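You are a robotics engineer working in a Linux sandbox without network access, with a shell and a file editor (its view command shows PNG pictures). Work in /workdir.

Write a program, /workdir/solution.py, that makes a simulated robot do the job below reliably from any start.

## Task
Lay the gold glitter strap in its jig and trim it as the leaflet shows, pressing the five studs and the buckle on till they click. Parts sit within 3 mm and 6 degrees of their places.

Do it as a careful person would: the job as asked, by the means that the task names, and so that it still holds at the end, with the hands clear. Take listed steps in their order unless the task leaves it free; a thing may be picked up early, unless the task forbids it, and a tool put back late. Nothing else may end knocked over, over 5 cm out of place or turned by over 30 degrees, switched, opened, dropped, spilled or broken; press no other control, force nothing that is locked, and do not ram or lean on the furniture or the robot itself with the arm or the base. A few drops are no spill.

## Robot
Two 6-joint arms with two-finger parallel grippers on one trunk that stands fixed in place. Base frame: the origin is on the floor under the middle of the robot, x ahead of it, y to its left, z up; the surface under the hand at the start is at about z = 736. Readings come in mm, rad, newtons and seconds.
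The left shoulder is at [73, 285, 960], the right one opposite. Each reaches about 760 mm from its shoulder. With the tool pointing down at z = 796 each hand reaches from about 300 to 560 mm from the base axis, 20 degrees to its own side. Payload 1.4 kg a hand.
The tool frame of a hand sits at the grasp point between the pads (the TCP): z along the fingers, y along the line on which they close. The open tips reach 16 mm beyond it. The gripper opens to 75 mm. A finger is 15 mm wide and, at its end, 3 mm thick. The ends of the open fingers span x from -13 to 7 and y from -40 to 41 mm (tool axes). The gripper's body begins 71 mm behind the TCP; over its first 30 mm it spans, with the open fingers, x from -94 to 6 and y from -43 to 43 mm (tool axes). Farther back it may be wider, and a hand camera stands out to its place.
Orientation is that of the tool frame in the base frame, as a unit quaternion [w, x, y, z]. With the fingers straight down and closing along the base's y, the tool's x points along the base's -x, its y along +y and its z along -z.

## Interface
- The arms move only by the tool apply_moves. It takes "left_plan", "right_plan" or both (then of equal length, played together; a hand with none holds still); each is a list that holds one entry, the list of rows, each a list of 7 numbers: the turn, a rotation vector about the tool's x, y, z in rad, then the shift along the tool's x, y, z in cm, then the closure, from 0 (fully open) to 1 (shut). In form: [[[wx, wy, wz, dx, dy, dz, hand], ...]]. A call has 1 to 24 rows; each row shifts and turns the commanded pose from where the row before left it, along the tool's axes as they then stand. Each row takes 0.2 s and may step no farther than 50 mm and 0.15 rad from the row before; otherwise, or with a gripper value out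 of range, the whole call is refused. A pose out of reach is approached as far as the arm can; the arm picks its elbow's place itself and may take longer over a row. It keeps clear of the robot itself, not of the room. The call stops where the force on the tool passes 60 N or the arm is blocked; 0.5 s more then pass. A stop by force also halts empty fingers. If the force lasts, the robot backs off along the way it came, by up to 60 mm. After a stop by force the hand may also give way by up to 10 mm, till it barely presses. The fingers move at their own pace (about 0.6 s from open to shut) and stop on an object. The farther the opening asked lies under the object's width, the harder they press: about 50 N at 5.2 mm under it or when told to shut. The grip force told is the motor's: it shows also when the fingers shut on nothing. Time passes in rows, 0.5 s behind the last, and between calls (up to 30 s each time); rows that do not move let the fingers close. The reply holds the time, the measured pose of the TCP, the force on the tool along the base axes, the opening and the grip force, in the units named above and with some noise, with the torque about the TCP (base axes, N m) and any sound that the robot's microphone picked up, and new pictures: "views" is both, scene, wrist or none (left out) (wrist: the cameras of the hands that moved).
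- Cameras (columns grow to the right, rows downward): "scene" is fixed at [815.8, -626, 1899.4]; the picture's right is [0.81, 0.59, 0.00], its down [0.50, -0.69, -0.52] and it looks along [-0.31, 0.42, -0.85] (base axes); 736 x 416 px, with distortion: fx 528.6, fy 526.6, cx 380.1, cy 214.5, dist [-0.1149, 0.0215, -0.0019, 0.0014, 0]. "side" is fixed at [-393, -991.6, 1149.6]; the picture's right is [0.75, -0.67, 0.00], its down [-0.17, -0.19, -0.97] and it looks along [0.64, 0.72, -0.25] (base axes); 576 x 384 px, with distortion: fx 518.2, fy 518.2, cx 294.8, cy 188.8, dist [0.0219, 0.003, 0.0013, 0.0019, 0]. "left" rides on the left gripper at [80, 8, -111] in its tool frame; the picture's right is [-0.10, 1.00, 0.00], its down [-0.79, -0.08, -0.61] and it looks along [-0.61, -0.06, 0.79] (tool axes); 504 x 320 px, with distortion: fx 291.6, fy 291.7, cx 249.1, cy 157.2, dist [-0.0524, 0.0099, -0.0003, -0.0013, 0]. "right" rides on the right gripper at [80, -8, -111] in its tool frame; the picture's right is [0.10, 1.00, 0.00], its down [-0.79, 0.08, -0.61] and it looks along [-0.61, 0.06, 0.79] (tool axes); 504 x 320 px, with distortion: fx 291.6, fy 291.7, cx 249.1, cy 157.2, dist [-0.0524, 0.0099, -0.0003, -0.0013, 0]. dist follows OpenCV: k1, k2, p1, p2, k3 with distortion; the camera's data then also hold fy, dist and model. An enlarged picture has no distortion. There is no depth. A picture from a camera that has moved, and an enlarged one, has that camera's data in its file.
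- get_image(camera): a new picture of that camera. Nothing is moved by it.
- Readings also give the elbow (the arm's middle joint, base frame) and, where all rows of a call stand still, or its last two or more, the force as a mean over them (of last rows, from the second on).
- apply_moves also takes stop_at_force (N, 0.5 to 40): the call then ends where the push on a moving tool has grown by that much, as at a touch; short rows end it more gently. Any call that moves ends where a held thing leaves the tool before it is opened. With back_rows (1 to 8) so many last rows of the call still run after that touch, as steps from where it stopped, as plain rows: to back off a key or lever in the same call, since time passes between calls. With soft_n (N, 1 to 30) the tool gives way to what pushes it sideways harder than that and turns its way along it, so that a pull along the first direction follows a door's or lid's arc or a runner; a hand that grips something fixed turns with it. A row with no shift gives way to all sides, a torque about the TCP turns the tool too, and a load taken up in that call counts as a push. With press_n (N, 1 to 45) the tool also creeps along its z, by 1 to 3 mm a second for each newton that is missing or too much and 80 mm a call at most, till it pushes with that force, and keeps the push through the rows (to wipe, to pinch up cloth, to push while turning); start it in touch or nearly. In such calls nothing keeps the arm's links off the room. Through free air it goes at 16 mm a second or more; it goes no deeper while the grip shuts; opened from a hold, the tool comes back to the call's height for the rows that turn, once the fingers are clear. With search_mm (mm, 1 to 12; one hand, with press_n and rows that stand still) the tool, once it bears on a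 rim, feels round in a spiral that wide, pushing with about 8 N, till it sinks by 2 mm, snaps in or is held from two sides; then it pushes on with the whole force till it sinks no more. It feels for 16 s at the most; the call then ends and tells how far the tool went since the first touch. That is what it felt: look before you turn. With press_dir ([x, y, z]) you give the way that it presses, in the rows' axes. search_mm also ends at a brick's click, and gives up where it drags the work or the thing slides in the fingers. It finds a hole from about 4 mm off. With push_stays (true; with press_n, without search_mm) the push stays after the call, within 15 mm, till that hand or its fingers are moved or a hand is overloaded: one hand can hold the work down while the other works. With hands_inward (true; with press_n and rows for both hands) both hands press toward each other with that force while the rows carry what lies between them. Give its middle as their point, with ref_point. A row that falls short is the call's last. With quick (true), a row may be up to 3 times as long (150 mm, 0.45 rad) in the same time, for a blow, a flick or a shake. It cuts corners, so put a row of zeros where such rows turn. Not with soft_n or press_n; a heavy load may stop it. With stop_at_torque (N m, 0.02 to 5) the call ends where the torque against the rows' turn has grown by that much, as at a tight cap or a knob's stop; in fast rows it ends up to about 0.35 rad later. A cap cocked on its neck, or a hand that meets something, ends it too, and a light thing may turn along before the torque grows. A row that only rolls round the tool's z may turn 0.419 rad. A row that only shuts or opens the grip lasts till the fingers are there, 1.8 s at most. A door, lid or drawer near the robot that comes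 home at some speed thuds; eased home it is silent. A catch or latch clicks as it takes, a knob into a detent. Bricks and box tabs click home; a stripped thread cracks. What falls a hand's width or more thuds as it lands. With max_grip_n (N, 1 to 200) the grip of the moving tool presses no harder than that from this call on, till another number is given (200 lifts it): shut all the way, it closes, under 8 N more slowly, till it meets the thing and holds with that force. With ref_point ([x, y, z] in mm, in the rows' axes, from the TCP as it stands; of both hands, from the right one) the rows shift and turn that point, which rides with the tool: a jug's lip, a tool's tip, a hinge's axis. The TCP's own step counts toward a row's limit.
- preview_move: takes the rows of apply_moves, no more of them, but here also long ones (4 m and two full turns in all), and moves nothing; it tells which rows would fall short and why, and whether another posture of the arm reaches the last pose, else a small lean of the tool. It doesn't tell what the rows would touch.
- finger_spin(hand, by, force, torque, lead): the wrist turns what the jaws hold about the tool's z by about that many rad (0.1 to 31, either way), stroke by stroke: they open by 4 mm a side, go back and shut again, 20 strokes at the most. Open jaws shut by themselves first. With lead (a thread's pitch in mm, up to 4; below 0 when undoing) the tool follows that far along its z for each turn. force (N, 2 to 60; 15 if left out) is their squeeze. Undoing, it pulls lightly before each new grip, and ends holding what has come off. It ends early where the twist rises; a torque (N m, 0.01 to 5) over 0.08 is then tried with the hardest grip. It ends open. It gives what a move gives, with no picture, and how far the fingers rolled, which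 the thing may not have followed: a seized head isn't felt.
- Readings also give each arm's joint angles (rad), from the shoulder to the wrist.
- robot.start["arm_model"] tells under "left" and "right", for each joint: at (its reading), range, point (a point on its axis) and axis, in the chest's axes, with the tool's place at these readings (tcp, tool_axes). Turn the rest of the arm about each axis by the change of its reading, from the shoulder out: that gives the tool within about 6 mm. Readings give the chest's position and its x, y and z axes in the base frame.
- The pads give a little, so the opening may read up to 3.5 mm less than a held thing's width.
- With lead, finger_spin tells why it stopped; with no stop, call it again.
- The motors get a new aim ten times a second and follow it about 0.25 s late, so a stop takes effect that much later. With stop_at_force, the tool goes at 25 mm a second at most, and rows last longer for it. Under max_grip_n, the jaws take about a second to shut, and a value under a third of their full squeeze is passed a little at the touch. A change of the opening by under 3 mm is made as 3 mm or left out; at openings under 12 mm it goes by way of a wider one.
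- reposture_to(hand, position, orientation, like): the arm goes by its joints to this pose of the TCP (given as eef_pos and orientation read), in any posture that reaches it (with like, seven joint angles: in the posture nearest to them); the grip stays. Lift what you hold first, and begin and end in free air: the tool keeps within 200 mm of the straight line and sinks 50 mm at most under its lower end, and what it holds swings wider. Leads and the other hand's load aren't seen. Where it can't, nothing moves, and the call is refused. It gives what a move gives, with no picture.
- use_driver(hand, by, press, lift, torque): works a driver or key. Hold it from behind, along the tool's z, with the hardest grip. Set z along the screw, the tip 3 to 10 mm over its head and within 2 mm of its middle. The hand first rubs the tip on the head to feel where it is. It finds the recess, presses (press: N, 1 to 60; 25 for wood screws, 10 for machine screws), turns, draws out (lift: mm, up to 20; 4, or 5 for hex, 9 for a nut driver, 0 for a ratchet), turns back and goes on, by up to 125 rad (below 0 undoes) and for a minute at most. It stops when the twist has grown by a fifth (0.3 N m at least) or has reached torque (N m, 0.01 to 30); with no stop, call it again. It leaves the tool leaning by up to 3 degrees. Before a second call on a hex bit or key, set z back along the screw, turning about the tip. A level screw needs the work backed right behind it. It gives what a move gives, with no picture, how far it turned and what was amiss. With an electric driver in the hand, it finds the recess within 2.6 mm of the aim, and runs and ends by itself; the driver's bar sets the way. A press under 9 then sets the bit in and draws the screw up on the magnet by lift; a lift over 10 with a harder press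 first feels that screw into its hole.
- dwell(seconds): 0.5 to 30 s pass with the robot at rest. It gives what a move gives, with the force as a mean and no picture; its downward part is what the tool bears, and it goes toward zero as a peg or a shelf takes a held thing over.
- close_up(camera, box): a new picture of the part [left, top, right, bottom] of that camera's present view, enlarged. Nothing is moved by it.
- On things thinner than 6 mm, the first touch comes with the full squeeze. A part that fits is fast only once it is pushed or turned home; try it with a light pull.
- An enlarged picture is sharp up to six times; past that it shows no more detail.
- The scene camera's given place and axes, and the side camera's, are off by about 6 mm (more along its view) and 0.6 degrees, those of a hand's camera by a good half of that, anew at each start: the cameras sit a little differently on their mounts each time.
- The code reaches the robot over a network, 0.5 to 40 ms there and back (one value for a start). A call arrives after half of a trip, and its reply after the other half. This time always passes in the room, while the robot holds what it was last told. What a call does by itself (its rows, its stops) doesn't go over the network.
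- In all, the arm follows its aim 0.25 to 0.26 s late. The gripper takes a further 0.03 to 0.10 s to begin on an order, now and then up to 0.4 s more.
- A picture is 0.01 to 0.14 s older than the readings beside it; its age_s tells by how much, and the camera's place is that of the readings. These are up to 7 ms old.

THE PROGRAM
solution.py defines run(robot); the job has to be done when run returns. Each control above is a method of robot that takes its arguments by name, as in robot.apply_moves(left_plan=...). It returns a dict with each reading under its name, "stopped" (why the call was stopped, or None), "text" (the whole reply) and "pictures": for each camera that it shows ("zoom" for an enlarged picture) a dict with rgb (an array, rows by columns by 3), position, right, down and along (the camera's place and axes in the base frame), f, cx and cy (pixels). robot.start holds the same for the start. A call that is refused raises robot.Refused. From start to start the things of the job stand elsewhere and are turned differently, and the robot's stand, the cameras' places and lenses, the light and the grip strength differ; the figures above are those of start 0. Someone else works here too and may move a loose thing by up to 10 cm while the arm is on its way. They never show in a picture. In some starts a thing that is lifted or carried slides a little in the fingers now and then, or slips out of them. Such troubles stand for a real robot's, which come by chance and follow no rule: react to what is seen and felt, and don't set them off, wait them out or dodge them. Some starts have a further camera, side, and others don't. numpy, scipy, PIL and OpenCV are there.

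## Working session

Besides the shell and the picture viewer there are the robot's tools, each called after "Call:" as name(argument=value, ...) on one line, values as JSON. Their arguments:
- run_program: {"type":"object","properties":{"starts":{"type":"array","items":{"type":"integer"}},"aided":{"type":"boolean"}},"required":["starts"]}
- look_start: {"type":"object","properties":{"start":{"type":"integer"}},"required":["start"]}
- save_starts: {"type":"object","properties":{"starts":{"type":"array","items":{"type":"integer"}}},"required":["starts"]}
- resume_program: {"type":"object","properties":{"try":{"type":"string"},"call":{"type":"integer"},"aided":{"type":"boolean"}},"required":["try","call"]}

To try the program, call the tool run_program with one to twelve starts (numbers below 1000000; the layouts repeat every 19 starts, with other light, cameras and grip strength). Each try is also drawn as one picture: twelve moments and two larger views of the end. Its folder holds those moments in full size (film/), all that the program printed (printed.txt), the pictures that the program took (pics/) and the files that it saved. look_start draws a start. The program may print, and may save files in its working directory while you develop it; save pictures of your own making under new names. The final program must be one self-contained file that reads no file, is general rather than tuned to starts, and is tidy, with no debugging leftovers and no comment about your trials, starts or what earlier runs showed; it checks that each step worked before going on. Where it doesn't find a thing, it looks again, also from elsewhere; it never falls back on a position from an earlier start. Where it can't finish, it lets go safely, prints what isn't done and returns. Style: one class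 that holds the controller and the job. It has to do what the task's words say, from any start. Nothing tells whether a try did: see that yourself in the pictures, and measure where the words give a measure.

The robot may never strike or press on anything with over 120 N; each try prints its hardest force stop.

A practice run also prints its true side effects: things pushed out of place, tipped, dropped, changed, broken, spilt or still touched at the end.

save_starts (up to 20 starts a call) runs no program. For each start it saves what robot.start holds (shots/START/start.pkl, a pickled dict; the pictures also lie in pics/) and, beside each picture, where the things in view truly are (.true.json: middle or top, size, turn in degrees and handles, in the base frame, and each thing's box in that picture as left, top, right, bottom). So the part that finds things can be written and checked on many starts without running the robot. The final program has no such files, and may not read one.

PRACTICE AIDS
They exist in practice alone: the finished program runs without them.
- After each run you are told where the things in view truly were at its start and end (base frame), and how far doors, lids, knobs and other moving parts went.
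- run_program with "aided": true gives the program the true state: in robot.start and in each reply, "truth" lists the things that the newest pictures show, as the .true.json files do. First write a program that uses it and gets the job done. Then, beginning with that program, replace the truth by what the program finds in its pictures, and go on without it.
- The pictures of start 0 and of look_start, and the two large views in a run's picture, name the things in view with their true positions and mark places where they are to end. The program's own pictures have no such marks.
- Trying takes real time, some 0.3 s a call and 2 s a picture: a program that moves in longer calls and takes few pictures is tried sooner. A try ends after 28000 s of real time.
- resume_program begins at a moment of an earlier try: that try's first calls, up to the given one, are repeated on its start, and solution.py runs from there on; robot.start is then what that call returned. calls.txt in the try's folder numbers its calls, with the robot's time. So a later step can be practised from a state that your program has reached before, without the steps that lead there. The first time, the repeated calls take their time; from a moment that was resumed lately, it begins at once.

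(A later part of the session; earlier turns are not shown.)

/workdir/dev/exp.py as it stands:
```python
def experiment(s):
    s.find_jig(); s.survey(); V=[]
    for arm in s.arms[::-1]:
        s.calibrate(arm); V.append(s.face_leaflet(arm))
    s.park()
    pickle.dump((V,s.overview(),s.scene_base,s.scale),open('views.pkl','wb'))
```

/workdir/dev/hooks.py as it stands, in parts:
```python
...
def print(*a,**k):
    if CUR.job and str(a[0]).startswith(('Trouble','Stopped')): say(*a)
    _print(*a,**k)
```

View /workdir/dev/a.png

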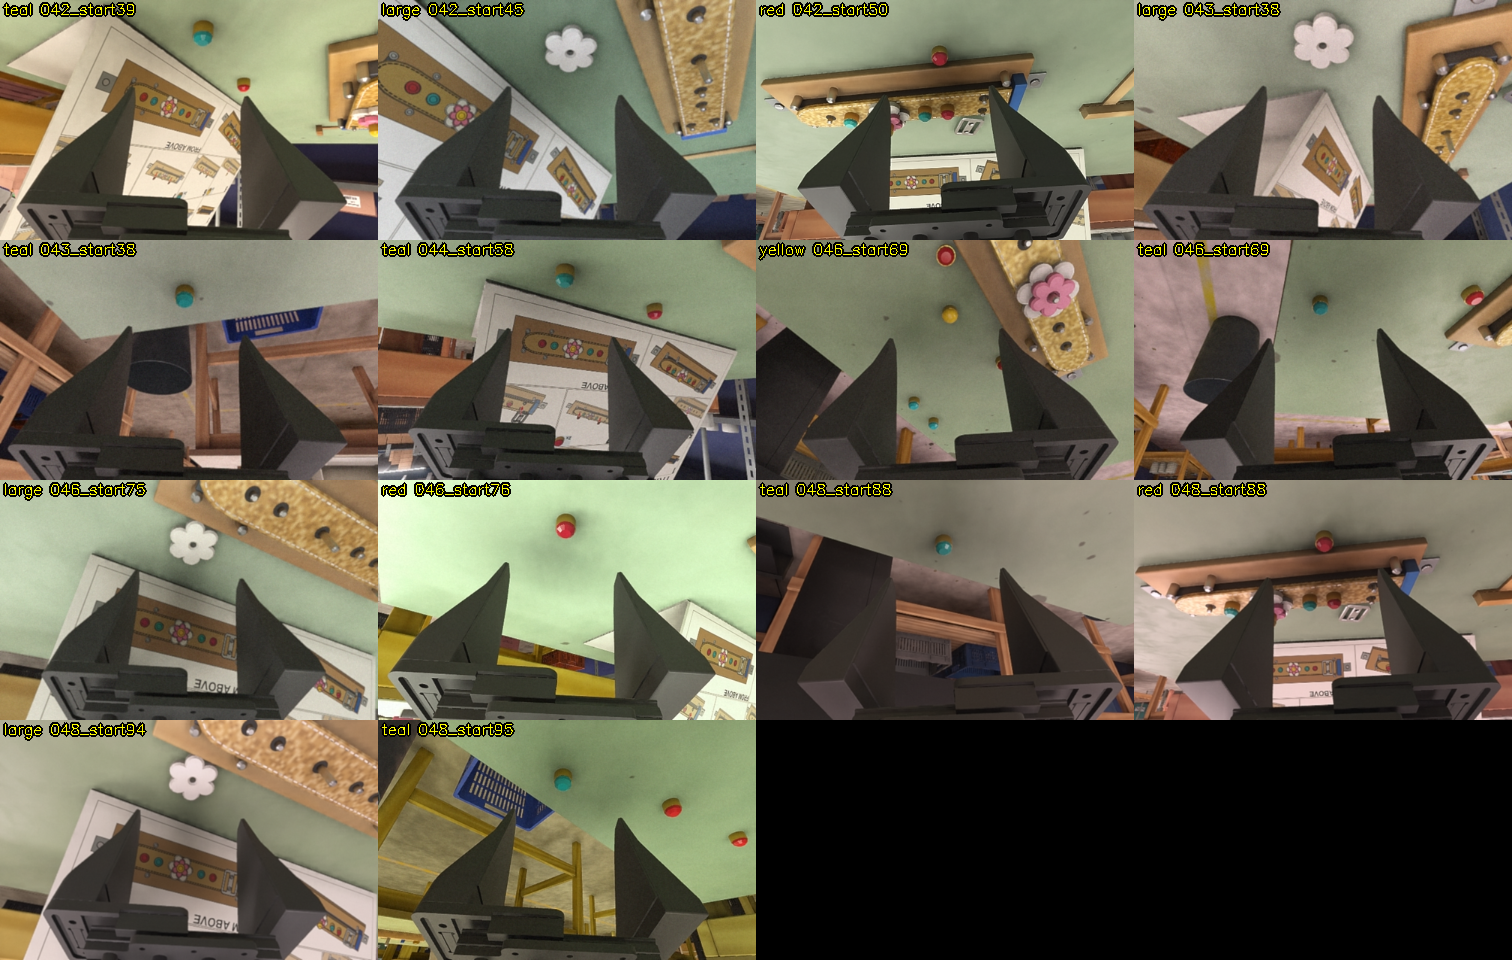

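Call:
run_program(starts=[110,115,120,121,122,123,124,125,126,127,128,129], aided=true)

```text
start 110: the program ran to its end; ended at 970 s after 673 calls; force stops 0; side effects: none; picture: runs/051_start110/film.png
truly, at the start (base frame, mm): glitter strap middle [309.0, 80.0, 761.0], turned -40.0 degrees; large petal ring middle [545.0, -160.0, 740.0], turned -138.0 degrees; small petal ring middle [382.0, -157.0, 740.0], turned 126.0 degrees; yellow bead stud middle [315.0, 57.0, 743.0], turned -46.0 degrees; teal jewel stud middle [480.0, -125.0, 743.0], turned -148.0 degrees; teal jewel stud middle [475.0, -207.0, 743.0], turned 4.0 degrees; red jewel stud middle [570.0, -63.0, 743.0], turned 126.0 degrees; red jewel stud middle [454.0, -252.0, 743.0], turned 16.0 degrees; trim buckle middle [479.0, 124.0, 740.0], turned -147.0 degrees; strap leaflet middle [561.0, 283.0, 860.0], turned -54.0 degrees
truly, at the end (base frame, mm): glitter strap middle [404.0, 95.0, 774.0], turned -57.0 degrees; large petal ring middle [412.0, 83.0, 769.0], turned -117.0 degrees; small petal ring middle [412.0, 83.0, 778.0], turned 153.0 degrees; yellow bead stud middle [412.0, 82.0, 789.0], turned -74.0 degrees; teal jewel stud middle [435.0, 46.0, 772.0], turned 12.0 degrees; teal jewel stud middle [388.0, 119.0, 772.0], turned 36.0 degrees; red jewel stud middle [450.0, 24.0, 772.0], turned -84.0 degrees; red jewel stud middle [374.0, 140.0, 772.0], turned 147.0 degrees; trim buckle middle [352.0, 175.0, 769.0], turned -58.0 degrees
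Done: the strap lies in its jig with all its trims on.
[0l p4 FIND [1r p1 [2r p2 [3l p1 snap F20 [4r [4l p1 snap F21 [5r p1 snap F21 [6r [6l p3 snap F10 [7r p8 snap F13 [8l p2 snap F20 BACK yaws [0.0, 0.0, -1.0] leaf err [3. 6.] moved 0.0 | real 877 cpu 95

start 115: the program ran to its end; ended at 926 s after 672 calls; force stops 0; side effects: none; picture: runs/051_start115/film.png
truly, at the start (base frame, mm): glitter strap middle [439.0, 232.0, 768.0], turned 64.0 degrees; large petal ring middle [599.0, 191.0, 752.0], turned 150.0 degrees; small petal ring middle [546.0, 14.0, 752.0], turned 59.0 degrees; yellow bead stud middle [397.0, 51.0, 755.0], turned 139.0 degrees; teal jewel stud middle [307.0, -104.0, 755.0], turned 139.0 degrees; teal jewel stud middle [601.0, -16.0, 755.0], turned 151.0 degrees; red jewel stud middle [426.0, -132.0, 755.0], turned 47.0 degrees; red jewel stud middle [626.0, 90.0, 755.0], turned 167.0 degrees; trim buckle middle [399.0, -58.0, 752.0], turned 13.0 degrees; strap leaflet middle [762.0, 112.0, 879.0], turned -100.0 degrees
truly, at the end (base frame, mm): glitter strap middle [520.0, 204.0, 785.0], turned -100.0 degrees; large petal ring middle [517.0, 189.0, 780.0], turned -159.0 degrees; small petal ring middle [517.0, 190.0, 788.0], turned -69.0 degrees; yellow bead stud middle [517.0, 189.0, 799.0], turned 179.0 degrees; teal jewel stud middle [524.0, 230.0, 782.0], turned 179.0 degrees; teal jewel stud middle [510.0, 149.0, 782.0], turned -167.0 degrees; red jewel stud middle [528.0, 254.0, 782.0], turned -125.0 degrees; red jewel stud middle [506.0, 125.0, 782.0], turned -37.0 degrees; trim buckle middle [535.0, 293.0, 780.0], turned 80.0 degrees
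Done: the strap lies in its jig with all its trims on.
[0l [0l p2 [1l p3 [2l [2l p1 [3l p1 snap F20 [4l p1 snap F21 [5r [5l p4 snap F20 [6r [6l p2 snap F20 [7l [7l p1 snap F28 [8l p1 snap F21 BACK yaws [1.0, 1.0, 0.0] leaf err [2. 2.] moved 0.0 | real 847 cpu 95

start 120: the program ran to its end; ended at 815 s after 595 calls; force stops 0; side effects: none; picture: runs/051_start120/film.png
truly, at the start (base frame, mm): glitter strap middle [571.0, 205.0, 753.0], turned 69.0 degrees; large petal ring middle [581.0, -10.0, 741.0], turned -144.0 degrees; small petal ring middle [349.0, -292.0, 741.0], turned -11.0 degrees; yellow bead stud middle [482.0, -359.0, 743.0], turned -4.0 degrees; teal jewel stud middle [540.0, -129.0, 743.0], turned -122.0 degrees; teal jewel stud middle [353.0, 25.0, 743.0], turned -81.0 degrees; red jewel stud middle [313.0, -367.0, 743.0], turned -27.0 degrees; red jewel stud middle [550.0, -258.0, 743.0], turned -102.0 degrees; trim buckle middle [556.0, -199.0, 741.0], turned -165.0 degrees; strap leaflet middle [708.0, -194.0, 869.0], turned -101.0 degrees
truly, at the end (base frame, mm): glitter strap middle [475.0, -109.0, 772.0], turned -99.0 degrees; large petal ring middle [473.0, -124.0, 768.0], turned 20.0 degrees; small petal ring middle [473.0, -123.0, 776.0], turned -68.0 degrees; yellow bead stud middle [473.0, -123.0, 786.0], turned 95.0 degrees; teal jewel stud middle [466.0, -163.0, 770.0], turned 48.0 degrees; teal jewel stud middle [479.0, -84.0, 770.0], turned -33.0 degrees; red jewel stud middle [483.0, -60.0, 770.0], turned 36.0 degrees; red jewel stud middle [462.0, -187.0, 770.0], turned 90.0 degrees; trim buckle middle [490.0, -23.0, 768.0], turned -99.0 degrees
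Done: the strap lies in its jig with all its trims on.
[0l [0r p2 [1r [1r p1 [2r p1 [3r p2 snap F20 [4r p1 snap F20 [5r p2 snap F19 [6r p1 snap F19 [7r p1 snap F20 [8r p2 snap F27 BACK yaws [-1.0, 1.0, 0.0] leaf err [-6.  8.] moved 0.0 | real 770 cpu 92

start 121: the program ran to its end; ended at 897 s after 608 calls; force stops 0; side effects: none; picture: runs/051_start121/film.png
truly, at the start (base frame, mm): glitter strap middle [457.0, 233.0, 761.0], turned -19.0 degrees; large petal ring middle [538.0, -11.0, 743.0], turned 109.0 degrees; small petal ring middle [322.0, -171.0, 743.0], turned -24.0 degrees; yellow bead stud middle [293.0, -107.0, 745.0], turned 155.0 degrees; teal jewel stud middle [365.0, -33.0, 745.0], turned 67.0 degrees; teal jewel stud middle [398.0, 59.0, 745.0], turned -58.0 degrees; red jewel stud middle [317.0, -308.0, 745.0], turned 34.0 degrees; red jewel stud middle [303.0, 49.0, 745.0], turned -58.0 degrees; trim buckle middle [399.0, -259.0, 743.0], turned -11.0 degrees; strap leaflet middle [723.0, 69.0, 881.0], turned -97.0 degrees
truly, at the end (base frame, mm): glitter strap middle [458.0, 45.0, 773.0], turned -95.0 degrees; large petal ring middle [457.0, 31.0, 769.0], turned 145.0 degrees; small petal ring middle [457.0, 31.0, 776.0], turned -4.0 degrees; yellow bead stud middle [457.0, 32.0, 786.0], turned -22.0 degrees; teal jewel stud middle [461.0, 70.0, 771.0], turned -115.0 degrees; teal jewel stud middle [454.0, -6.0, 771.0], turned 91.0 degrees; red jewel stud middle [452.0, -29.0, 771.0], turned 34.0 degrees; red jewel stud middle [463.0, 92.0, 771.0], turned 139.0 degrees; trim buckle middle [466.0, 128.0, 769.0], turned 85.0 degrees
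Done: the strap lies in its jig with all its trims on.
[0l p1 [1r p2 [2r p1 [3l p1 snap F28 [4l p3 snap F21 [5r p2 snap F21 [6l p2 snap F36 [7r p2 snap F28 [8r [8l p1 snap F29 BACK yaws [0.0, 1.0, 0.0] leaf err [1. 4.] moved 0.0 | real 829 cpu 92

start 122: the program ran to its end; ended at 830 s after 579 calls; force stops 0; side effects: none; picture: runs/051_start122/film.png
truly, at the start (base frame, mm): glitter strap middle [391.0, 173.0, 768.0], turned -60.0 degrees; large petal ring middle [229.0, -218.0, 752.0], turned -103.0 degrees; small petal ring middle [233.0, -139.0, 752.0], turned 78.0 degrees; yellow bead stud middle [250.0, -51.0, 754.0], turned -96.0 degrees; teal jewel stud middle [257.0, -353.0, 754.0], turned 145.0 degrees; teal jewel stud middle [411.0, -139.0, 754.0], turned -151.0 degrees; red jewel stud middle [284.0, -223.0, 754.0], turned -122.0 degrees; red jewel stud middle [427.0, -97.0, 754.0], turned 15.0 degrees; trim buckle middle [341.0, -238.0, 752.0], turned -79.0 degrees; strap leaflet middle [614.0, -28.0, 887.0], turned -99.0 degrees
truly, at the end (base frame, mm): glitter strap middle [359.0, -24.0, 783.0], turned -96.0 degrees; large petal ring middle [358.0, -38.0, 778.0], turned 23.0 degrees; small petal ring middle [358.0, -39.0, 786.0], turned -7.0 degrees; yellow bead stud middle [358.0, -38.0, 797.0], turned -37.0 degrees; teal jewel stud middle [362.0, 1.0, 781.0], turned -64.0 degrees; teal jewel stud middle [353.0, -78.0, 781.0], turned -172.0 degrees; red jewel stud middle [365.0, 25.0, 781.0], turned -32.0 degrees; red jewel stud middle [351.0, -101.0, 781.0], turned 177.0 degrees; trim buckle middle [369.0, 62.0, 779.0], turned -96.0 degrees
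Trouble with the large white ring: the arm can't follow its path
Trouble with the large white ring: the arm can't follow its path
Trouble with the large white ring: the arm can't follow its path
Done: the strap lies in its jig with all its trims on.
[0l p1 [1r BACK [1r BACK [1r BACK [1r p2 [2r p2 [3l p3 snap F20 [4r p1 snap F20 [5r p3 snap F26 [6r p3 snap F20 [7r p1 snap F19 [8r p1 snap F33 BACK yaws [-1.0, -1.0, 0.0] leaf err [-5.  2.] moved 0.0 | real 772 cpu 96

start 123: the program ran to its end; ended at 932 s after 632 calls; force stops 0; side effects: none; picture: runs/051_start123/film.png
truly, at the start (base frame, mm): glitter strap middle [356.0, 206.0, 757.0], turned 91.0 degrees; large petal ring middle [397.0, -76.0, 744.0], turned 38.0 degrees; small petal ring middle [495.0, -156.0, 744.0], turned 29.0 degrees; yellow bead stud middle [289.0, 159.0, 746.0], turned -141.0 degrees; teal jewel stud middle [323.0, -181.0, 746.0], turned -60.0 degrees; teal jewel stud middle [499.0, 303.0, 746.0], turned 113.0 degrees; red jewel stud middle [551.0, -71.0, 746.0], turned 142.0 degrees; red jewel stud middle [486.0, -105.0, 746.0], turned -174.0 degrees; trim buckle middle [390.0, 86.0, 744.0], turned 70.0 degrees; strap leaflet middle [664.0, 272.0, 878.0], turned -79.0 degrees
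truly, at the end (base frame, mm): glitter strap middle [447.0, 195.0, 775.0], turned -83.0 degrees; large petal ring middle [449.0, 182.0, 770.0], turned 157.0 degrees; small petal ring middle [449.0, 181.0, 778.0], turned -112.0 degrees; yellow bead stud middle [449.0, 181.0, 789.0], turned -22.0 degrees; teal jewel stud middle [444.0, 220.0, 773.0], turned -41.0 degrees; teal jewel stud middle [454.0, 143.0, 773.0], turned 62.0 degrees; red jewel stud middle [457.0, 119.0, 773.0], turned -170.0 degrees; red jewel stud middle [441.0, 243.0, 773.0], turned -91.0 degrees; trim buckle middle [436.0, 280.0, 770.0], turned 97.0 degrees
Done: the strap lies in its jig with all its trims on.
[0l p1 [1l p2 [2r [2l p1 [3l p1 snap F12 [4r [4l p4 snap F12 [5l p2 snap F12 [6r [6l p3 snap F10 [7r [7l p1 snap F20 [8l p1 snap F32 BACK yaws [0.0, 1.0, 0.0] leaf err [0. 0.] moved 0.0 | real 844 cpu 95

start 124: the program ran to its end; ended at 823 s after 630 calls; force stops 0; side effects: none; picture: runs/051_start124/film.png
truly, at the start (base frame, mm): glitter strap middle [322.0, 225.0, 768.0], turned -142.0 degrees; large petal ring middle [278.0, -56.0, 747.0], turned 115.0 degrees; small petal ring middle [251.0, -165.0, 747.0], turned -94.0 degrees; yellow bead stud middle [370.0, -302.0, 749.0], turned 40.0 degrees; teal jewel stud middle [460.0, -111.0, 749.0], turned 155.0 degrees; teal jewel stud middle [559.0, -287.0, 749.0], turned -100.0 degrees; red jewel stud middle [362.0, -209.0, 749.0], turned 143.0 degrees; red jewel stud middle [444.0, -157.0, 749.0], turned 158.0 degrees; trim buckle middle [277.0, 183.0, 747.0], turned -44.0 degrees; strap leaflet middle [616.0, 57.0, 882.0], turned -92.0 degrees
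truly, at the end (base frame, mm): glitter strap middle [380.0, 31.0, 779.0], turned -84.0 degrees; large petal ring middle [381.0, 16.0, 774.0], turned -144.0 degrees; small petal ring middle [381.0, 15.0, 783.0], turned -175.0 degrees; yellow bead stud middle [381.0, 16.0, 794.0], turned -71.0 degrees; teal jewel stud middle [377.0, 57.0, 777.0], turned -5.0 degrees; teal jewel stud middle [386.0, -25.0, 777.0], turned 99.0 degrees; red jewel stud middle [375.0, 81.0, 777.0], turned -98.0 degrees; red jewel stud middle [388.0, -49.0, 777.0], turned -172.0 degrees; trim buckle middle [371.0, 120.0, 775.0], turned -84.0 degrees
Done: the strap lies in its jig with all its trims on.
[0l p1 FIND [1l p1 [2r p2 [3r p1 snap F34 [4r p2 snap F38 [5r p1 snap F38 [6r p1 snap F40 [7r p2 snap F38 [8l p2 snap F32 BAD2 BACK yaws [0.0, -1.0, 0.0] leaf err [2. 2.] moved 0.0 | real 811 cpu 98

start 125: the program ran to its end; ended at 787 s after 572 calls; force stops 0; side effects: none; picture: runs/051_start125/film.png
truly, at the start (base frame, mm): glitter strap middle [270.0, 237.0, 770.0], turned 136.0 degrees; large petal ring middle [455.0, 119.0, 748.0], turned -151.0 degrees; small petal ring middle [307.0, -295.0, 748.0], turned 176.0 degrees; yellow bead stud middle [438.0, -170.0, 750.0], turned 165.0 degrees; teal jewel stud middle [327.0, 21.0, 750.0], turned 133.0 degrees; teal jewel stud middle [507.0, -55.0, 750.0], turned -87.0 degrees; red jewel stud middle [282.0, -75.0, 750.0], turned 148.0 degrees; red jewel stud middle [340.0, -165.0, 750.0], turned -134.0 degrees; trim buckle middle [456.0, -57.0, 748.0], turned 144.0 degrees; strap leaflet middle [652.0, -49.0, 886.0], turned -88.0 degrees
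truly, at the end (base frame, mm): glitter strap middle [388.0, -21.0, 780.0], turned -89.0 degrees; large petal ring middle [389.0, -35.0, 775.0], turned 32.0 degrees; small petal ring middle [389.0, -34.0, 783.0], turned 121.0 degrees; yellow bead stud middle [388.0, -35.0, 794.0], turned 46.0 degrees; teal jewel stud middle [389.0, -75.0, 777.0], turned -6.0 degrees; teal jewel stud middle [387.0, 5.0, 777.0], turned 53.0 degrees; red jewel stud middle [387.0, 29.0, 777.0], turned -94.0 degrees; red jewel stud middle [390.0, -99.0, 777.0], turned 116.0 degrees; trim buckle middle [386.0, 67.0, 775.0], turned 91.0 degrees
Done: the strap lies in its jig with all its trims on.
[0l p1 [1l p1 [2r p1 [3r p3 snap F39 [4r FIND [4r p1 snap F39 [5r p3 snap F33 [6l p2 snap F38 [7r p2 snap F33 [8r p1 snap F21 BACK yaws [1.0, 0.0, 0.0] leaf err [1. 7.] moved 0.0 | real 775 cpu 94

start 126: the program ran to its end; ended at 915 s after 648 calls; force stops 0; side effects: none; picture: runs/051_start126/film.png
truly, at the start (base frame, mm): glitter strap middle [423.0, -14.0, 744.0], turned -67.0 degrees; large petal ring middle [577.0, 30.0, 734.0], turned -129.0 degrees; small petal ring middle [554.0, -155.0, 734.0], turned 150.0 degrees; yellow bead stud middle [594.0, -62.0, 737.0], turned -154.0 degrees; teal jewel stud middle [332.0, -14.0, 737.0], turned -127.0 degrees; teal jewel stud middle [337.0, -61.0, 737.0], turned 126.0 degrees; red jewel stud middle [434.0, 124.0, 737.0], turned 138.0 degrees; red jewel stud middle [449.0, 4.0, 737.0], turned -43.0 degrees; trim buckle middle [552.0, 175.0, 734.0], turned 83.0 degrees
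truly, at the end (base frame, mm): glitter strap middle [490.0, 91.0, 765.0], turned -79.0 degrees; large petal ring middle [492.0, 78.0, 760.0], turned 101.0 degrees; small petal ring middle [492.0, 78.0, 768.0], turned -168.0 degrees; yellow bead stud middle [492.0, 78.0, 778.0], turned 157.0 degrees; teal jewel stud middle [485.0, 115.0, 762.0], turned -106.0 degrees; teal jewel stud middle [499.0, 41.0, 762.0], turned 5.0 degrees; red jewel stud middle [481.0, 137.0, 762.0], turned -152.0 degrees; red jewel stud middle [504.0, 18.0, 762.0], turned -113.0 degrees; trim buckle middle [474.0, 173.0, 760.0], turned -79.0 degrees
Done: the strap lies in its jig with all its trims on.
[0l p1 [1l [1l p1 [2r [2l p2 [3r [3l p1 snap F22 [4l p4 snap F12 [5l snap p1 F5 [6l p5 snap F14 [7l p2 snap F12 [8l p9 snap F36 BACK yaws [0.0, 1.0, 0.0] leaf err [-4.  6.] moved 0.0 | real 864 cpu 96

start 127: the program ran to its end; ended at 728 s after 549 calls; force stops 0; side effects: none; picture: runs/051_start127/film.png
truly, at the start (base frame, mm): glitter strap middle [443.0, 235.0, 771.0], turned -175.0 degrees; large petal ring middle [341.0, -155.0, 747.0], turned 98.0 degrees; small petal ring middle [337.0, -286.0, 747.0], turned 90.0 degrees; yellow bead stud middle [316.0, -13.0, 749.0], turned 118.0 degrees; teal jewel stud middle [385.0, -331.0, 749.0], turned 16.0 degrees; teal jewel stud middle [453.0, -139.0, 749.0], turned 102.0 degrees; red jewel stud middle [451.0, -37.0, 749.0], turned 99.0 degrees; red jewel stud middle [515.0, -414.0, 749.0], turned -123.0 degrees; trim buckle middle [350.0, -222.0, 747.0], turned 5.0 degrees; strap leaflet middle [640.0, -57.0, 873.0], turned -94.0 degrees
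truly, at the end (base frame, mm): glitter strap middle [390.0, -40.0, 777.0], turned -86.0 degrees; large petal ring middle [391.0, -54.0, 772.0], turned 35.0 degrees; small petal ring middle [392.0, -54.0, 780.0], turned 62.0 degrees; yellow bead stud middle [391.0, -53.0, 790.0], turned -24.0 degrees; teal jewel stud middle [389.0, -16.0, 775.0], turned 48.0 degrees; teal jewel stud middle [394.0, -90.0, 775.0], turned 121.0 degrees; red jewel stud middle [396.0, -112.0, 775.0], turned 138.0 degrees; red jewel stud middle [387.0, 6.0, 775.0], turned 156.0 degrees; trim buckle middle [384.0, 42.0, 772.0], turned 94.0 degrees
Done: the strap lies in its jig with all its trims on.
[0l p1 [1r p1 [2r p3 [3r p1 snap F19 [4r p1 snap F27 [5r p6 snap F34 [6r p1 snap F35 [7r p1 snap F28 [8r p4 snap F28 BACK yaws [1.0, -2.0, 0.0] leaf err [1. 4.] moved 0.0 | real 780 cpu 91

start 128: the program ran to its end; ended at 1036 s after 726 calls; force stops 0; side effects: none; picture: runs/051_start128/film.png
truly, at the start (base frame, mm): glitter strap middle [501.0, 341.0, 743.0], turned 29.0 degrees; large petal ring middle [355.0, -321.0, 734.0], turned -18.0 degrees; small petal ring middle [361.0, -237.0, 734.0], turned -68.0 degrees; yellow bead stud middle [554.0, -97.0, 736.0], turned -49.0 degrees; teal jewel stud middle [589.0, -99.0, 736.0], turned 113.0 degrees; teal jewel stud middle [468.0, -211.0, 736.0], turned 132.0 degrees; red jewel stud middle [405.0, 150.0, 736.0], turned -162.0 degrees; red jewel stud middle [587.0, -194.0, 736.0], turned -104.0 degrees; trim buckle middle [342.0, -159.0, 734.0], turned 124.0 degrees; strap leaflet middle [729.0, -124.0, 853.0], turned -102.0 degrees
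truly, at the end (base frame, mm): glitter strap middle [505.0, 7.0, 763.0], turned -96.0 degrees; large petal ring middle [503.0, -6.0, 759.0], turned -155.0 degrees; small petal ring middle [504.0, -6.0, 766.0], turned -126.0 degrees; yellow bead stud middle [504.0, -6.0, 776.0], turned -177.0 degrees; teal jewel stud middle [500.0, -43.0, 761.0], turned 130.0 degrees; teal jewel stud middle [508.0, 31.0, 761.0], turned 10.0 degrees; red jewel stud middle [497.0, -65.0, 761.0], turned 7.0 degrees; red jewel stud middle [511.0, 53.0, 761.0], turned 98.0 degrees; trim buckle middle [515.0, 88.0, 759.0], turned -96.0 degrees
Done: the strap lies in its jig with all its trims on.
[0l p2 [1r p1 [2r p1 [3r p1 snap F10 [4r [4l p1 snap F27 [5r p8 snap F21 [6r [6l p1 snap F12 [7l [7r p9 snap F12 [8r [8l p1 snap F26 BACK yaws [1.0, 0.0, 0.0] leaf err [2. 3.] moved 0.0 | real 964 cpu 97

start 129: the program ran to its end; ended at 874 s after 604 calls; force stops 0; side effects: none; picture: runs/051_start129/film.png
truly, at the start (base frame, mm): glitter strap middle [311.0, 82.0, 760.0], turned -42.0 degrees; large petal ring middle [545.0, -160.0, 740.0], turned -138.0 degrees; small petal ring middle [382.0, -157.0, 740.0], turned 126.0 degrees; yellow bead stud middle [315.0, 57.0, 743.0], turned -47.0 degrees; teal jewel stud middle [480.0, -125.0, 743.0], turned -148.0 degrees; teal jewel stud middle [475.0, -207.0, 743.0], turned 4.0 degrees; red jewel stud middle [570.0, -63.0, 743.0], turned 126.0 degrees; red jewel stud middle [454.0, -252.0, 743.0], turned 16.0 degrees; trim buckle middle [479.0, 124.0, 740.0], turned -147.0 degrees; strap leaflet middle [561.0, 283.0, 860.0], turned -54.0 degrees
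truly, at the end (base frame, mm): glitter strap middle [402.0, 95.0, 774.0], turned -57.0 degrees; large petal ring middle [411.0, 82.0, 769.0], turned -117.0 degrees; small petal ring middle [410.0, 82.0, 778.0], turned -87.0 degrees; yellow bead stud middle [411.0, 82.0, 789.0], turned -78.0 degrees; teal jewel stud middle [434.0, 46.0, 772.0], turned -137.0 degrees; teal jewel stud middle [387.0, 118.0, 772.0], turned 174.0 degrees; red jewel stud middle [373.0, 140.0, 772.0], turned 8.0 degrees; red jewel stud middle [448.0, 24.0, 772.0], turned -144.0 degrees; trim buckle middle [350.0, 174.0, 769.0], turned -57.0 degrees
truly, parts that move: label printer power switch turns from 0 (shut) to 90 (open) degrees: -0 at the start, -0 to -0 on the way, -0 at the end
Done: the strap lies in its jig with all its trims on.
[0l p2 FIND [1r p1 [2r p1 [3l p1 snap F21 [4r [4l p1 snap F29 [5r p1 snap F20 [6r [6l p1 snap F22 [7r p1 snap F21 [8l p1 snap F21 BACK yaws [0.0, 0.0, 0.0] leaf err [-7.  6.] moved 0.0 | real 806 cpu 95
```

```bash
cd /workdir; ls runs/051_start122; cat dev/odd.py; cd dev; python3 odd.py 051 | cut -c1-400; grep -n -A14 "PLAN large" ../runs/051_start122/trace.txt | cut -c1-150 | head -50; grep -B3 -A14 -- "-> 2 False" ../runs/051_start124/trace.txt | cut -c1-150
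```

```text
calls.txt
film
film.png
hooks.py
log.pkl
pics
printed.txt
solution.py
trace.txt
import pickle,re,numpy as np,sys,glob
for a in sys.argv[1:]:
 for d in sorted(glob.glob(f'/workdir/runs/{a}*')):
  s,L=pickle.load(open(d+'/log.pkl','rb'))
  for i,(n,k,o) in enumerate(L):
    if n=='close_up': continue
    T=[l for l in o['text'].split('\n') if not re.match(r'(left|right)_|time_s|chest|(left|right) joints allow|stops so far|heard: snap$',l)]
    a=k.get('hand') or ([x for x in k if x.endswith('_plan')]+['left_plan'])[0][:-5]
    if T: print(d[14:],i+1,a,o[a+'_eef_pos'],o[a+'_joint angles'],T)
051_start122 167 right [225.0, -206.2, 795.5] [0.686, 0.213, 0.0, 2.436, 0.588, 1.602, -0.66] ["right hand out of reach, approached as far as the arm can: row 3 (row 3: the arm would meet the robot's body; short by 6.0 mm and 0.0 rad)"]
051_start122 181 right [223.4, -207.6, 805.7] [0.688, 0.173, 0.0, 2.429, 0.637, 1.6, -0.661] ["right hand out of reach, approached as far as the arm can: row 2 (row 2: the arm would meet the robot's body; short by 5.0 mm and 0.0 rad)"]
051_start122 195 right [221.1, -208.7, 806.8] [0.689, 0.173, 0.0, 2.428, 0.651, 1.602, -0.66] ["right hand out of reach, approached as far as the arm can: row 1 (row 1: the arm would meet the robot's body; short by 5.0 mm and 0.0 rad)"]
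24:159 PLAN large white ring right 0.67 tilt -10 at [ 209. -108. -1.] 0 halt None t 283.50
25-166 see q 0.57 [ 0.1 -0.5 0.7 -0. -0.2 -0.1] sd 0.30
26-168 Trouble with the large white ring: the arm can't follow its path
27-168 BACKOFF
28-171 INSPECT strap
29-175 seat q 0.60 [ 0.2 -0.3 0.1 -0.3 0.1 -0. ] sd 0.10
30-177 see q 0.63 [ 1.1 -0.1 0.2 0.3 0.1 0.1] sd 0.10
31-177 -> 0 True [ 1.1 -0.1 0.2] 0.10
32:177 PLAN large white ring right 1.96 tilt -10 at [ 211. -110. 2.] 0 halt None t 321.00
33-180 see q 0.57 [ 0. 0.1 -0.2 -0. -0.1 -0. ] sd 0.30
34-182 Trouble with the large white ring: the arm can't follow its path
35-182 BACKOFF
36-185 INSPECT strap
37-189 seat q 0.60 [-0.1 -0.2 0.3 -0.3 0.2 -0.1] sd 0.10
38-191 see q 0.62 [ 1.4 -0.2 0.2 0.2 0. 0.1] sd 0.10
39-191 -> 0 True [ 1.4 -0.2 0.2] 0.10
40:191 PLAN large white ring right 2.96 tilt -10 at [ 211. -110. 2.] 0 halt None t 342.90
41-194 see q 0.57 [ 0.3 -0.1 0.4 -0. -0.1 -0.1] sd 0.30
42-196 Trouble with the large white ring: the arm can't follow its path
43-196 BACKOFF
44-199 INSPECT strap
45-203 seat q 0.61 [ 0.5 0.3 0.1 -0.2 0.2 -0.1] sd 0.10
46-205 see q 0.63 [ 0.9 -0.4 0.2 0.3 0. 0.2] sd 0.10
47-205 -> 0 True [ 0.9 -0.4 0.2] 0.20
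48:205 PLAN large white ring right 3.34 tilt -30 at [ 212. -110. 2.] 0 halt None t 365.00
49-207 see q 0.57 [-0.2 -1.2 1.6 -0. 0. -0.2] sd 0.30
50-210 see q 0.57 [ 0.1 -0.3 -0.5 -0. -0. 0. ] sd 0.30
51-212 see q 0.58 [-0.5 -0.1 -0.1 -0. -0. 0. ] sd 0.20
52-215 settle 3 [ 0.6 -0.3 0.3 0.1 -0.3 0.1]
53-216 gap 40.50 58.80
54-218 load q 0.56 [ 0.1 -0.2 0.2 -0.1 0. 0. ] sd 0.20 alt 0.56
55-220 ENGAGE q [ 1.04 0.62 1.74 0.79 -0.44 1.46] yaw -121
56-222 load q 0.53 [ 0.1 0.2 0.5 -0. 0. 0. ] sd 0.20 alt 0.53
57-223 seat q 0.70 [ 1.1 -0.4 0.3 0. -0.3 0.1] sd 0.70 OFF [-1.6 -0.3 31.6] -0.30 true [-0.7 -0.4 32.7] 1 F 1.20
58-228 load q 0.53 [ 0.1 0.2 0.4 -0. -0. 0. ] sd 0.30 alt 0.53
59-229 seat q 0.69 [ 0.7 -1.1 0.4 -0. -0.3 0.1] sd 0.60 OFF [ 1. 0.5 26.6] 0.00 true [ 1.2 -0.2 26.7] 1 F 0.20
60-229 settle 0 [ 0.9 0.5 0.7 0.1 -0.4 0. ]
61-231 seat q 0.72 [ 0.9 -0.6 0.2 0. -0.2 0.1] sd 0.60 OFF [-2.6 2. 22.6] 0.20 true [-2. 1.5 23.7] 1 F 4.20
62-233 seat q 0.69 [ 0.9 -1.4 0.5 -0. -0.3 0.2] sd 0.60 OFF [-0. 0.1 15.7] -0.00 true [ 1.2 -0.4 16.7] 1 F 1.50
582 seat q 0.34 [-0.9 1.5 0.2 -0. -0. 0.2] sd 0.30 OFF [ 0.9 0.1 -0.2] -4.40 true [0.7 0.4 1.8] 0 F 3.80
584 load q 0.53 [-0. 0.4 0.2 -0. 0.1 -0.3] sd 0.40 alt 0.53
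585 seat q 0.32 [-0.2 1.2 0.1 -0.1 -0.1 0.1] sd 0.30 OFF [ 0.4 0. -0.2] -0.80 true [ 0.6 -0.6 1.8] 1 F 5.40
588 -> 2 False [ 1.2 -1. -0.2] -0.90
588 INSPECT strap
590 seat q 0.60 [ 0.2 -0.8 1.2 -0.2 -0.1 -0.1] sd 0.10
592 see q 0.41 [1.4 0.3 0.2 0.1 0. 0. ] sd 0.20
592 -> 0 True [1.4 0.3 0.2] 0.00
592 INSPECT small pink ring
593 seat q 0.33 [-0. 0.1 -0.1 -0.1 -0.1 -0. ] sd 0.30 true [ 1.6 -0.7 1.8] 0
594 see q 0.51 [ 0.4 -0.1 -0.1 0.2 -0.1 -0.9] sd 0.40
594 -> 2 True [ 0.4 -0.1 -0.1] -0.90
594 INSPECT yellow stud
595 seat q 0.33 [-0. 0.1 -0.1 -0. -0.1 -0. ] sd 0.40 true [ 0.6 -0.6 2.1] 0
596 see q 0.49 [-0.2 -0.4 1.3 0.2 -0.1 0. ] sd 0.50
596 -> 3 True [-0.2 -0.4 1.3] 0.00
596 INSPECT first teal stud
597 seat q 0.48 [ 0. -0.1 0.2 -0.1 -0. -0. ] sd 0.40 true [ 0.6 -0.3 1.5] 0
```

```bash
cd /workdir && cat src/b_shapes.py src/e_arm.py; cat src/*.py > /tmp/final.py; awk 'length>120' /tmp/final.py; python3 -m pyflakes /tmp/final.py 2>&1 | head; python3 - <<'EOF'
import ast,re,collections
s=open('/tmp/final.py').read(); t=ast.parse(s)
names=[n.name for n in ast.walk(t) if isinstance(n,(ast.FunctionDef,ast.ClassDef))]+[x.id for n in t.body if isinstance(n,ast.Assign) for x in ast.walk(n.targets[0]) if isinstance(x,ast.Name)]
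print('unused',[n for n in names if len(re.findall(r'\b'+n+r'\b',s))<2])
kw={k.arg for n in ast.walk(t) if isinstance(n,ast.Call) and getattr(n.func,'id','')=='Record' for k in n.keywords if k.arg}
rd={n.attr for n in ast.walk(t) if isinstance(n,ast.Attribute) and isinstance(n.ctx,ast.Load)}
print('fields never read',kw-rd)
for f in ast.walk(t):
    if isinstance(f,ast.FunctionDef):
        ld={n.id for n in ast.walk(f) if isinstance(n,ast.Name) and isinstance(n.ctx,ast.Load)}
        st={n.id for n in ast.walk(f) if isinstance(n,ast.Name) and isinstance(n.ctx,ast.Store)}|{a.arg for a in f.args.args}
        if st-ld-{'_','self'}: print(f.name,st-ld-{'_','self'})
print(re.findall(r'.*(?:open\(|truth|pickle|sleep|\bstart \d|trial).*',s))
EOF
```

```text
# ---------------------------------------------------------------- shapes of the things

def circle(radius, z, at=(0, 0), count=24):
    angle = np.arange(count) * 2 * np.pi / count
    return np.c_[at[0] + radius * np.cos(angle), at[1] + radius * np.sin(angle), np.full(count, z)]


def lathe(profile, at=(0, 0), count=24):
    """Corners of a round body with this (radius, height) profile."""
    return np.vstack([circle(radius, z, at, count) for radius, z in profile])


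def block(xs, ys, zs, bevel=0.0):
    corners = np.array(list(product(xs, ys, zs)), float)
    inward = -bevel * np.sign(corners - corners.mean(0))
    return np.vstack([corners + inward * (1 - axis) for axis in np.eye(3)])


def solids_of(clouds):
    """The face planes of the convex hulls of some point clouds."""
    planes = [np.unique(ConvexHull(cloud).equations.round(5), axis=0) for cloud in clouds]
    return Record(planes=np.vstack(planes), first=np.cumsum([0] + [len(p) for p in planes[:-1]]))


def outside(solids, points):
    """About how far each point lies outside the nearest solid."""
    heights = points @ solids.planes[:, :3].T + solids.planes[:, 3]
    return np.maximum.reduceat(heights, solids.first, axis=1).min(1)


def hidden(solids, points, eye):
    """Whether a solid stands between each point and the eye."""
    heights = points @ solids.planes[:, :3].T + solids.planes[:, 3] + 0.05
    slopes = (eye - points) @ solids.planes[:, :3].T + 1e-9
    crossing = -heights / slopes
    enters = np.maximum.reduceat(np.where(slopes < 0, crossing, 0), solids.first, axis=1)
    leaves = np.minimum.reduceat(np.where(slopes > 0, crossing, 1), solids.first, axis=1)
    return (np.maximum(enters, 0) < np.minimum(leaves, 1)).any(1)


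def edge_samples(start, end, normals, drawn, spacing):
    """Rows of place, direction, the two face normals, 'always shows' and length, along an edge."""
    length = norm(end - start)
    count = max(1, round(length / spacing))
    return [np.r_[start + (end - start) * (i + 0.5) / count, (end - start) / length, *normals,
                  drawn, length / count] for i in range(count)]


def make_shape(bodies, lines=(), spacing=1.0, creases=False):
    """A thing as a camera sees it: the outlines of its bodies, and closed lines on its top.

    Each body is a list of convex point clouds that are fused.
    """
    rows = []
    for body in bodies:
        for index, cloud in enumerate(body):
            hull = ConvexHull(cloud)
            normals, found = hull.equations[:, :3], []
            for face, neighbours in enumerate(hull.neighbors):
                for corner, other in enumerate(neighbours):
                    if face < other and normals[face] @ normals[other] < 0.9999:
                        ends = cloud[np.delete(hull.simplices[face], corner)]
                        drawn = creases and normals[face] @ normals[other] < 0.85
                        found += edge_samples(*ends, normals[[face, other]], drawn, spacing)
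            found = np.array(found)
            if len(body) > 1:
                found = found[outside(solids_of(body[:index] + body[index + 1:]), found[:, :3]) > 0.02]
            rows += list(found)
    for line in lines:
        for ends in zip(line, np.roll(line, 1, axis=0)):
            rows += edge_samples(*ends, (UP, UP), 1, spacing)
    rows = np.array(rows)
    clouds = [cloud for body in bodies for cloud in body]
    return Record(points=rows[:, :3], along=rows[:, 3:6], faces=rows[:, 6:12].reshape(-1, 2, 3),
                  drawn=rows[:, 12] > 0, length=rows[:, 13], solids=solids_of(clouds), clouds=clouds)


def joined(shape, others, covers):
    """A shape together with others, each given with its place on it, and with clouds that only hide."""
    pieces = [(shape, 0)] + others
    clouds = [cloud + place for piece, place in pieces for cloud in piece.clouds] + covers
    edges = {key: np.concatenate([vars(piece)[key] for piece, _ in pieces])
             for key in ("along", "faces", "drawn", "length")}
    return Record(points=np.vstack([piece.points + place for piece, place in pieces]), solids=solids_of(clouds),
                  clouds=clouds, **edges)


def jig_shape():
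    """The jig: origin under its middle, x from the blue stop toward the strap's round end."""
    pins = [(x, side * y) for x, y in ((-108, 25), (66, 25), (109, 18.1)) for side in (-1, 1)]
    clouds = [block((-135, 135), (-40, 40), (0, 10), 1.1), block((-116, 111.7), (-14.6, 14.6), (10, BED)),
              block((-128, -116), (-24, 24), (10, 26), 1.0)]
    clouds += [block((side * 135, side * 156.5), (-11.8, 11.8), (0, 2.3)) for side in (-1, 1)]
    clouds += [lathe([(4, 10), (4, 24), (2, 26)], at, 16) for at in pins]
    return make_shape([[cloud] for cloud in clouds], spacing=2)


def rest_shape():
    """The wooden rest beside the jig: a bar between two cross pieces."""
    clouds = [block((-30, 30), (y - 6, y + 6), (0, 16)) for y in (-70, 70)]
    return make_shape([[cloud] for cloud in clouds + [block((-8, 8), (-64, 64), (0, 6))]], spacing=3)


def leaflet_shape():
    """The leaning leaflet on its foot plate: origin under the middle of its lower edge."""
    board = apply(pose(turn=(-30 * DEG, 0, 0)), block((-210, 210), (-3, 0), (0, 304)))
    return make_shape([[board], [block((-210, 210), (0, 190), (0, 3))]], spacing=6)


def strap_shape():
    """The strap with its posts and their dark washers: origin under its middle."""
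    angle = np.linspace(-90, 90, 11) * DEG
    rim = np.r_[np.c_[84.8 + 30 * np.cos(angle), 20 * np.sin(angle)], [(-115, 20), (-115, -20)]]
    clouds = [np.array([(x * (1 - inset / 115), y * (1 - inset / 20), z)
                        for x, y in rim for z, inset in ((0, 0), (3, 0), (STRAP_TOP, 1))])]
    clouds += [lathe([(2.5, STRAP_TOP), (2.5, top - 1.5), (1.55, top)], at, 12)
               for at, top in zip(POSTS, [TALL_TOP] + [SHORT_TOP] * 6)]
    washers = [circle(5.07, STRAP_TOP + 0.08, at) for at in POSTS]
    return make_shape([[cloud] for cloud in clouds], washers + [post[-12:] for post in clouds[1:]], 1.5)


def ring_shape(radius):
    petal = 0.362 * radius
    profile = [(petal - 1.6, 0), (petal, 1.5), (petal, 6.3), (petal - 1.6, 8)]
    petals = [lathe(profile, at[:2], 20) for at in circle(radius - petal, 0, count=6)]
    return make_shape([petals + [lathe([(0.6 * radius, 0), (0.6 * radius, 8)])]],
                      [circle(4.7, 8)], creases=True)


def stud_shape(head):
    hole = lathe([(2.9, -0.05), (2.9, 0)])
    return make_shape([[lathe([(7.5, 0), (7.5, 8)], count=36)], [lathe(head)], [hole]], spacing=0.7, creases=True)


def buckle_shape():
    rim = [lathe([(5, 0), (6, 1), (6, 6.95), (5, 8)], at, 16) for at in product((-11, 11), (-17, 17))]
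    slot = np.array([(4.5, -18, 8), (13, -18, 8), (13, 18, 8), (4.5, 18, 8)])
    holes = [circle(4, 8, (0, y)) for y in (-11, 11)]
    return make_shape([[np.vstack(rim)]], holes + [slot, slot * (-1, 1, 1)], creases=True)


def finger_clouds(gap, levels=FINGER):
    """The two fingers at this opening, as convex slices in the tool frame."""
    return [np.array([(x, side * (gap / 2 + y), z) for z, back, thick in pair
                      for x in (back, FINGER_FRONT) for y in (0.3, thick)])
            for side in (-1, 1) for pair in zip(levels, levels[1:])]


def hand_balls(gap):
    """Centres and radii of balls that stand for the hand, in the tool frame."""
    levels, balls = np.array(FINGER, float)[::-1], []
    for z in (16, 13, 9, 4, -2, -10, -20, -35, -58):
        back, thick = (np.interp(z, levels[:, 0], levels[:, column]) for column in (1, 2))
        balls += [(x, side * (gap + thick) / 2, z, thick / 2)
                  for x in np.linspace(back + thick / 2, FINGER_FRONT - thick / 2, 5) for side in (-1, 1)]
    balls += [(x, y, z, 22) for x, y, z in product((-78, -44, -10), (-30, 0, 30), (-88, -125))]
    balls += [(85, 0, -120, 36), (40, 0, -125, 25), (-44, 0, -170, 50), (-44, 0, -235, 55)]
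    return np.array(balls)[:, :3], np.array(balls)[:, 3]


def clearance(clouds, centres, radii, enough, floor=True):
    """How far each set of balls keeps from these convex clouds and from the table, up to enough."""
    room = np.minimum(centres[..., 2] - radii + (6 if floor else np.inf), enough)
    radii = np.broadcast_to(radii, room.shape)
    low, high = centres - (radii + enough)[..., None], centres + (radii + enough)[..., None]
    lowest, highest = low.reshape(-1, 3).min(0), high.reshape(-1, 3).max(0)
    for cloud in clouds:
        if (highest > cloud.min(0)).all() and (lowest < cloud.max(0)).all():
            near = ((high > cloud.min(0)) & (low < cloud.max(0))).all(-1)
            if near.any():
                room[near] = np.minimum(room[near], outside(solids_of([cloud]), centres[near]) - radii[near])
    return room.min(-1)


# ---------------------------------------------------------------- the arms

def tool_at(side, joints):
    """The tool's pose for one set of joint angles or many."""
    swing, shoulder, elbow, pitch, sway, roll = joints.T
    slope, dip = shoulder + elbow - FOREARM_RISE, shoulder + elbow + pitch - np.pi
    out = 20 + UPPER_ARM * np.sin(shoulder) + FOREARM * np.sin(slope) - WRIST_DROP * np.sin(dip)
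    up = UPPER_ARM * np.cos(shoulder) + FOREARM * np.cos(slope) - WRIST_DROP * np.cos(dip)
    wrist = np.stack([60 + out * np.cos(swing), side * 300 + out * np.sin(swing), 960 + up], -1)
    turn = Rotation.from_rotvec(swing[..., None] * UP) * Rotation.from_euler("YXZ", np.stack([dip, sway, roll], -1))
    tools = np.tile(np.eye(4), (*swing.shape, 1, 1))
    tools[..., :3, :3] = turn.as_matrix() @ FINGERS_DOWN
    tools[..., :3, 3] = wrist - tools[..., :3, :3] @ WRIST_IN_TOOL
    return tools


def joints_at(side, tools):
    """The joint angles for one tool pose or many; out of reach, the elbow is straight."""
    wrist = tools[..., :3, :3] @ WRIST_IN_TOOL + tools[..., :3, 3] - (60, side * 300, 960)
    swing = np.arctan2(wrist[..., 1], wrist[..., 0])
    turn = Rotation.from_rotvec(-swing[..., None] * UP) * Rotation.from_matrix(tools[..., :3, :3] @ FINGERS_DOWN)
    dip, sway, roll = turn.as_euler("YXZ").T
    out = np.hypot(wrist[..., 0], wrist[..., 1]) - 20 + WRIST_DROP * np.sin(dip)
    up = wrist[..., 2] + WRIST_DROP * np.cos(dip)
    bend = np.arccos(np.clip((out ** 2 + up ** 2 - UPPER_ARM ** 2 - FOREARM ** 2) / (2 * UPPER_ARM * FOREARM), -1, 1))
    shoulder = np.arctan2(out, up) - np.arctan2(FOREARM * np.sin(bend), UPPER_ARM + FOREARM * np.cos(bend))
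    elbow = bend + FOREARM_RISE
    return np.stack([swing, shoulder, elbow, dip + np.pi - shoulder - elbow, sway, roll], -1)


def effort(side, joints, aim):
    """How far an aim lies ahead of the joints, as a share of what the robot allows."""
    ahead = norm((tool_at(side, aim) - tool_at(side, joints))[..., :3, 3], axis=-1)
    return np.maximum(ahead / 192, np.abs(aim - joints).max(-1) / 0.47)


def hand_pose(place, yaw, tilt=0.0):
    """Fingers down and closing across the heading yaw, their tips swung out along it by tilt."""
    out = pose(place, yaw * UP) @ pose(turn=(0, -tilt, 0))
    out[:3, :3] = out[:3, :3] @ FINGERS_DOWN
    return out


def park_pose(side, eye):
    """Where a hand waits: out to its side or high up, wherever its arm hides less of the table from the eye."""
    rays = unit(np.array(list(product(range(260, 630, 30), range(-420, 370, 30), [TABLE]))) - eye)

    def shadow(tool):
        swing, shoulder = joints_at(side, tool)[:2]
        upper_arm = pose((60, side * 300, 960), swing * UP) @ pose((20, 0, 0), (0, shoulder, 0))
        corners = [*apply(upper_arm, [0 * UP, UPPER_ARM * UP]), *apply(tool, [WRIST_IN_TOOL - WRIST_DROP * UP, UP])]
        centres = np.vstack(list(map(np.linspace, corners, corners[1:])))
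        return (norm(np.cross(rays[:, None], centres - eye), axis=2) < 65).any(1).sum()

    return min(hand_pose((200, side * 540, 980), side), tool_at(side, np.array([0, -0.2, 0.65, 1.1, 0, 0])), key=shadow)


python3.13: No module named pyflakes
unused ['run', '__init__']
fields never read set()
[]
```

```bash
cd /workdir && cat src/*.py > solution.py && cp solution.py bak/final1.py; python3 -c "import solution"; wc -l solution.py; df -h /workdir | tail -1
```

```text
1611 solution.py
/dev/vda        252G   15G   67G  19% /
```

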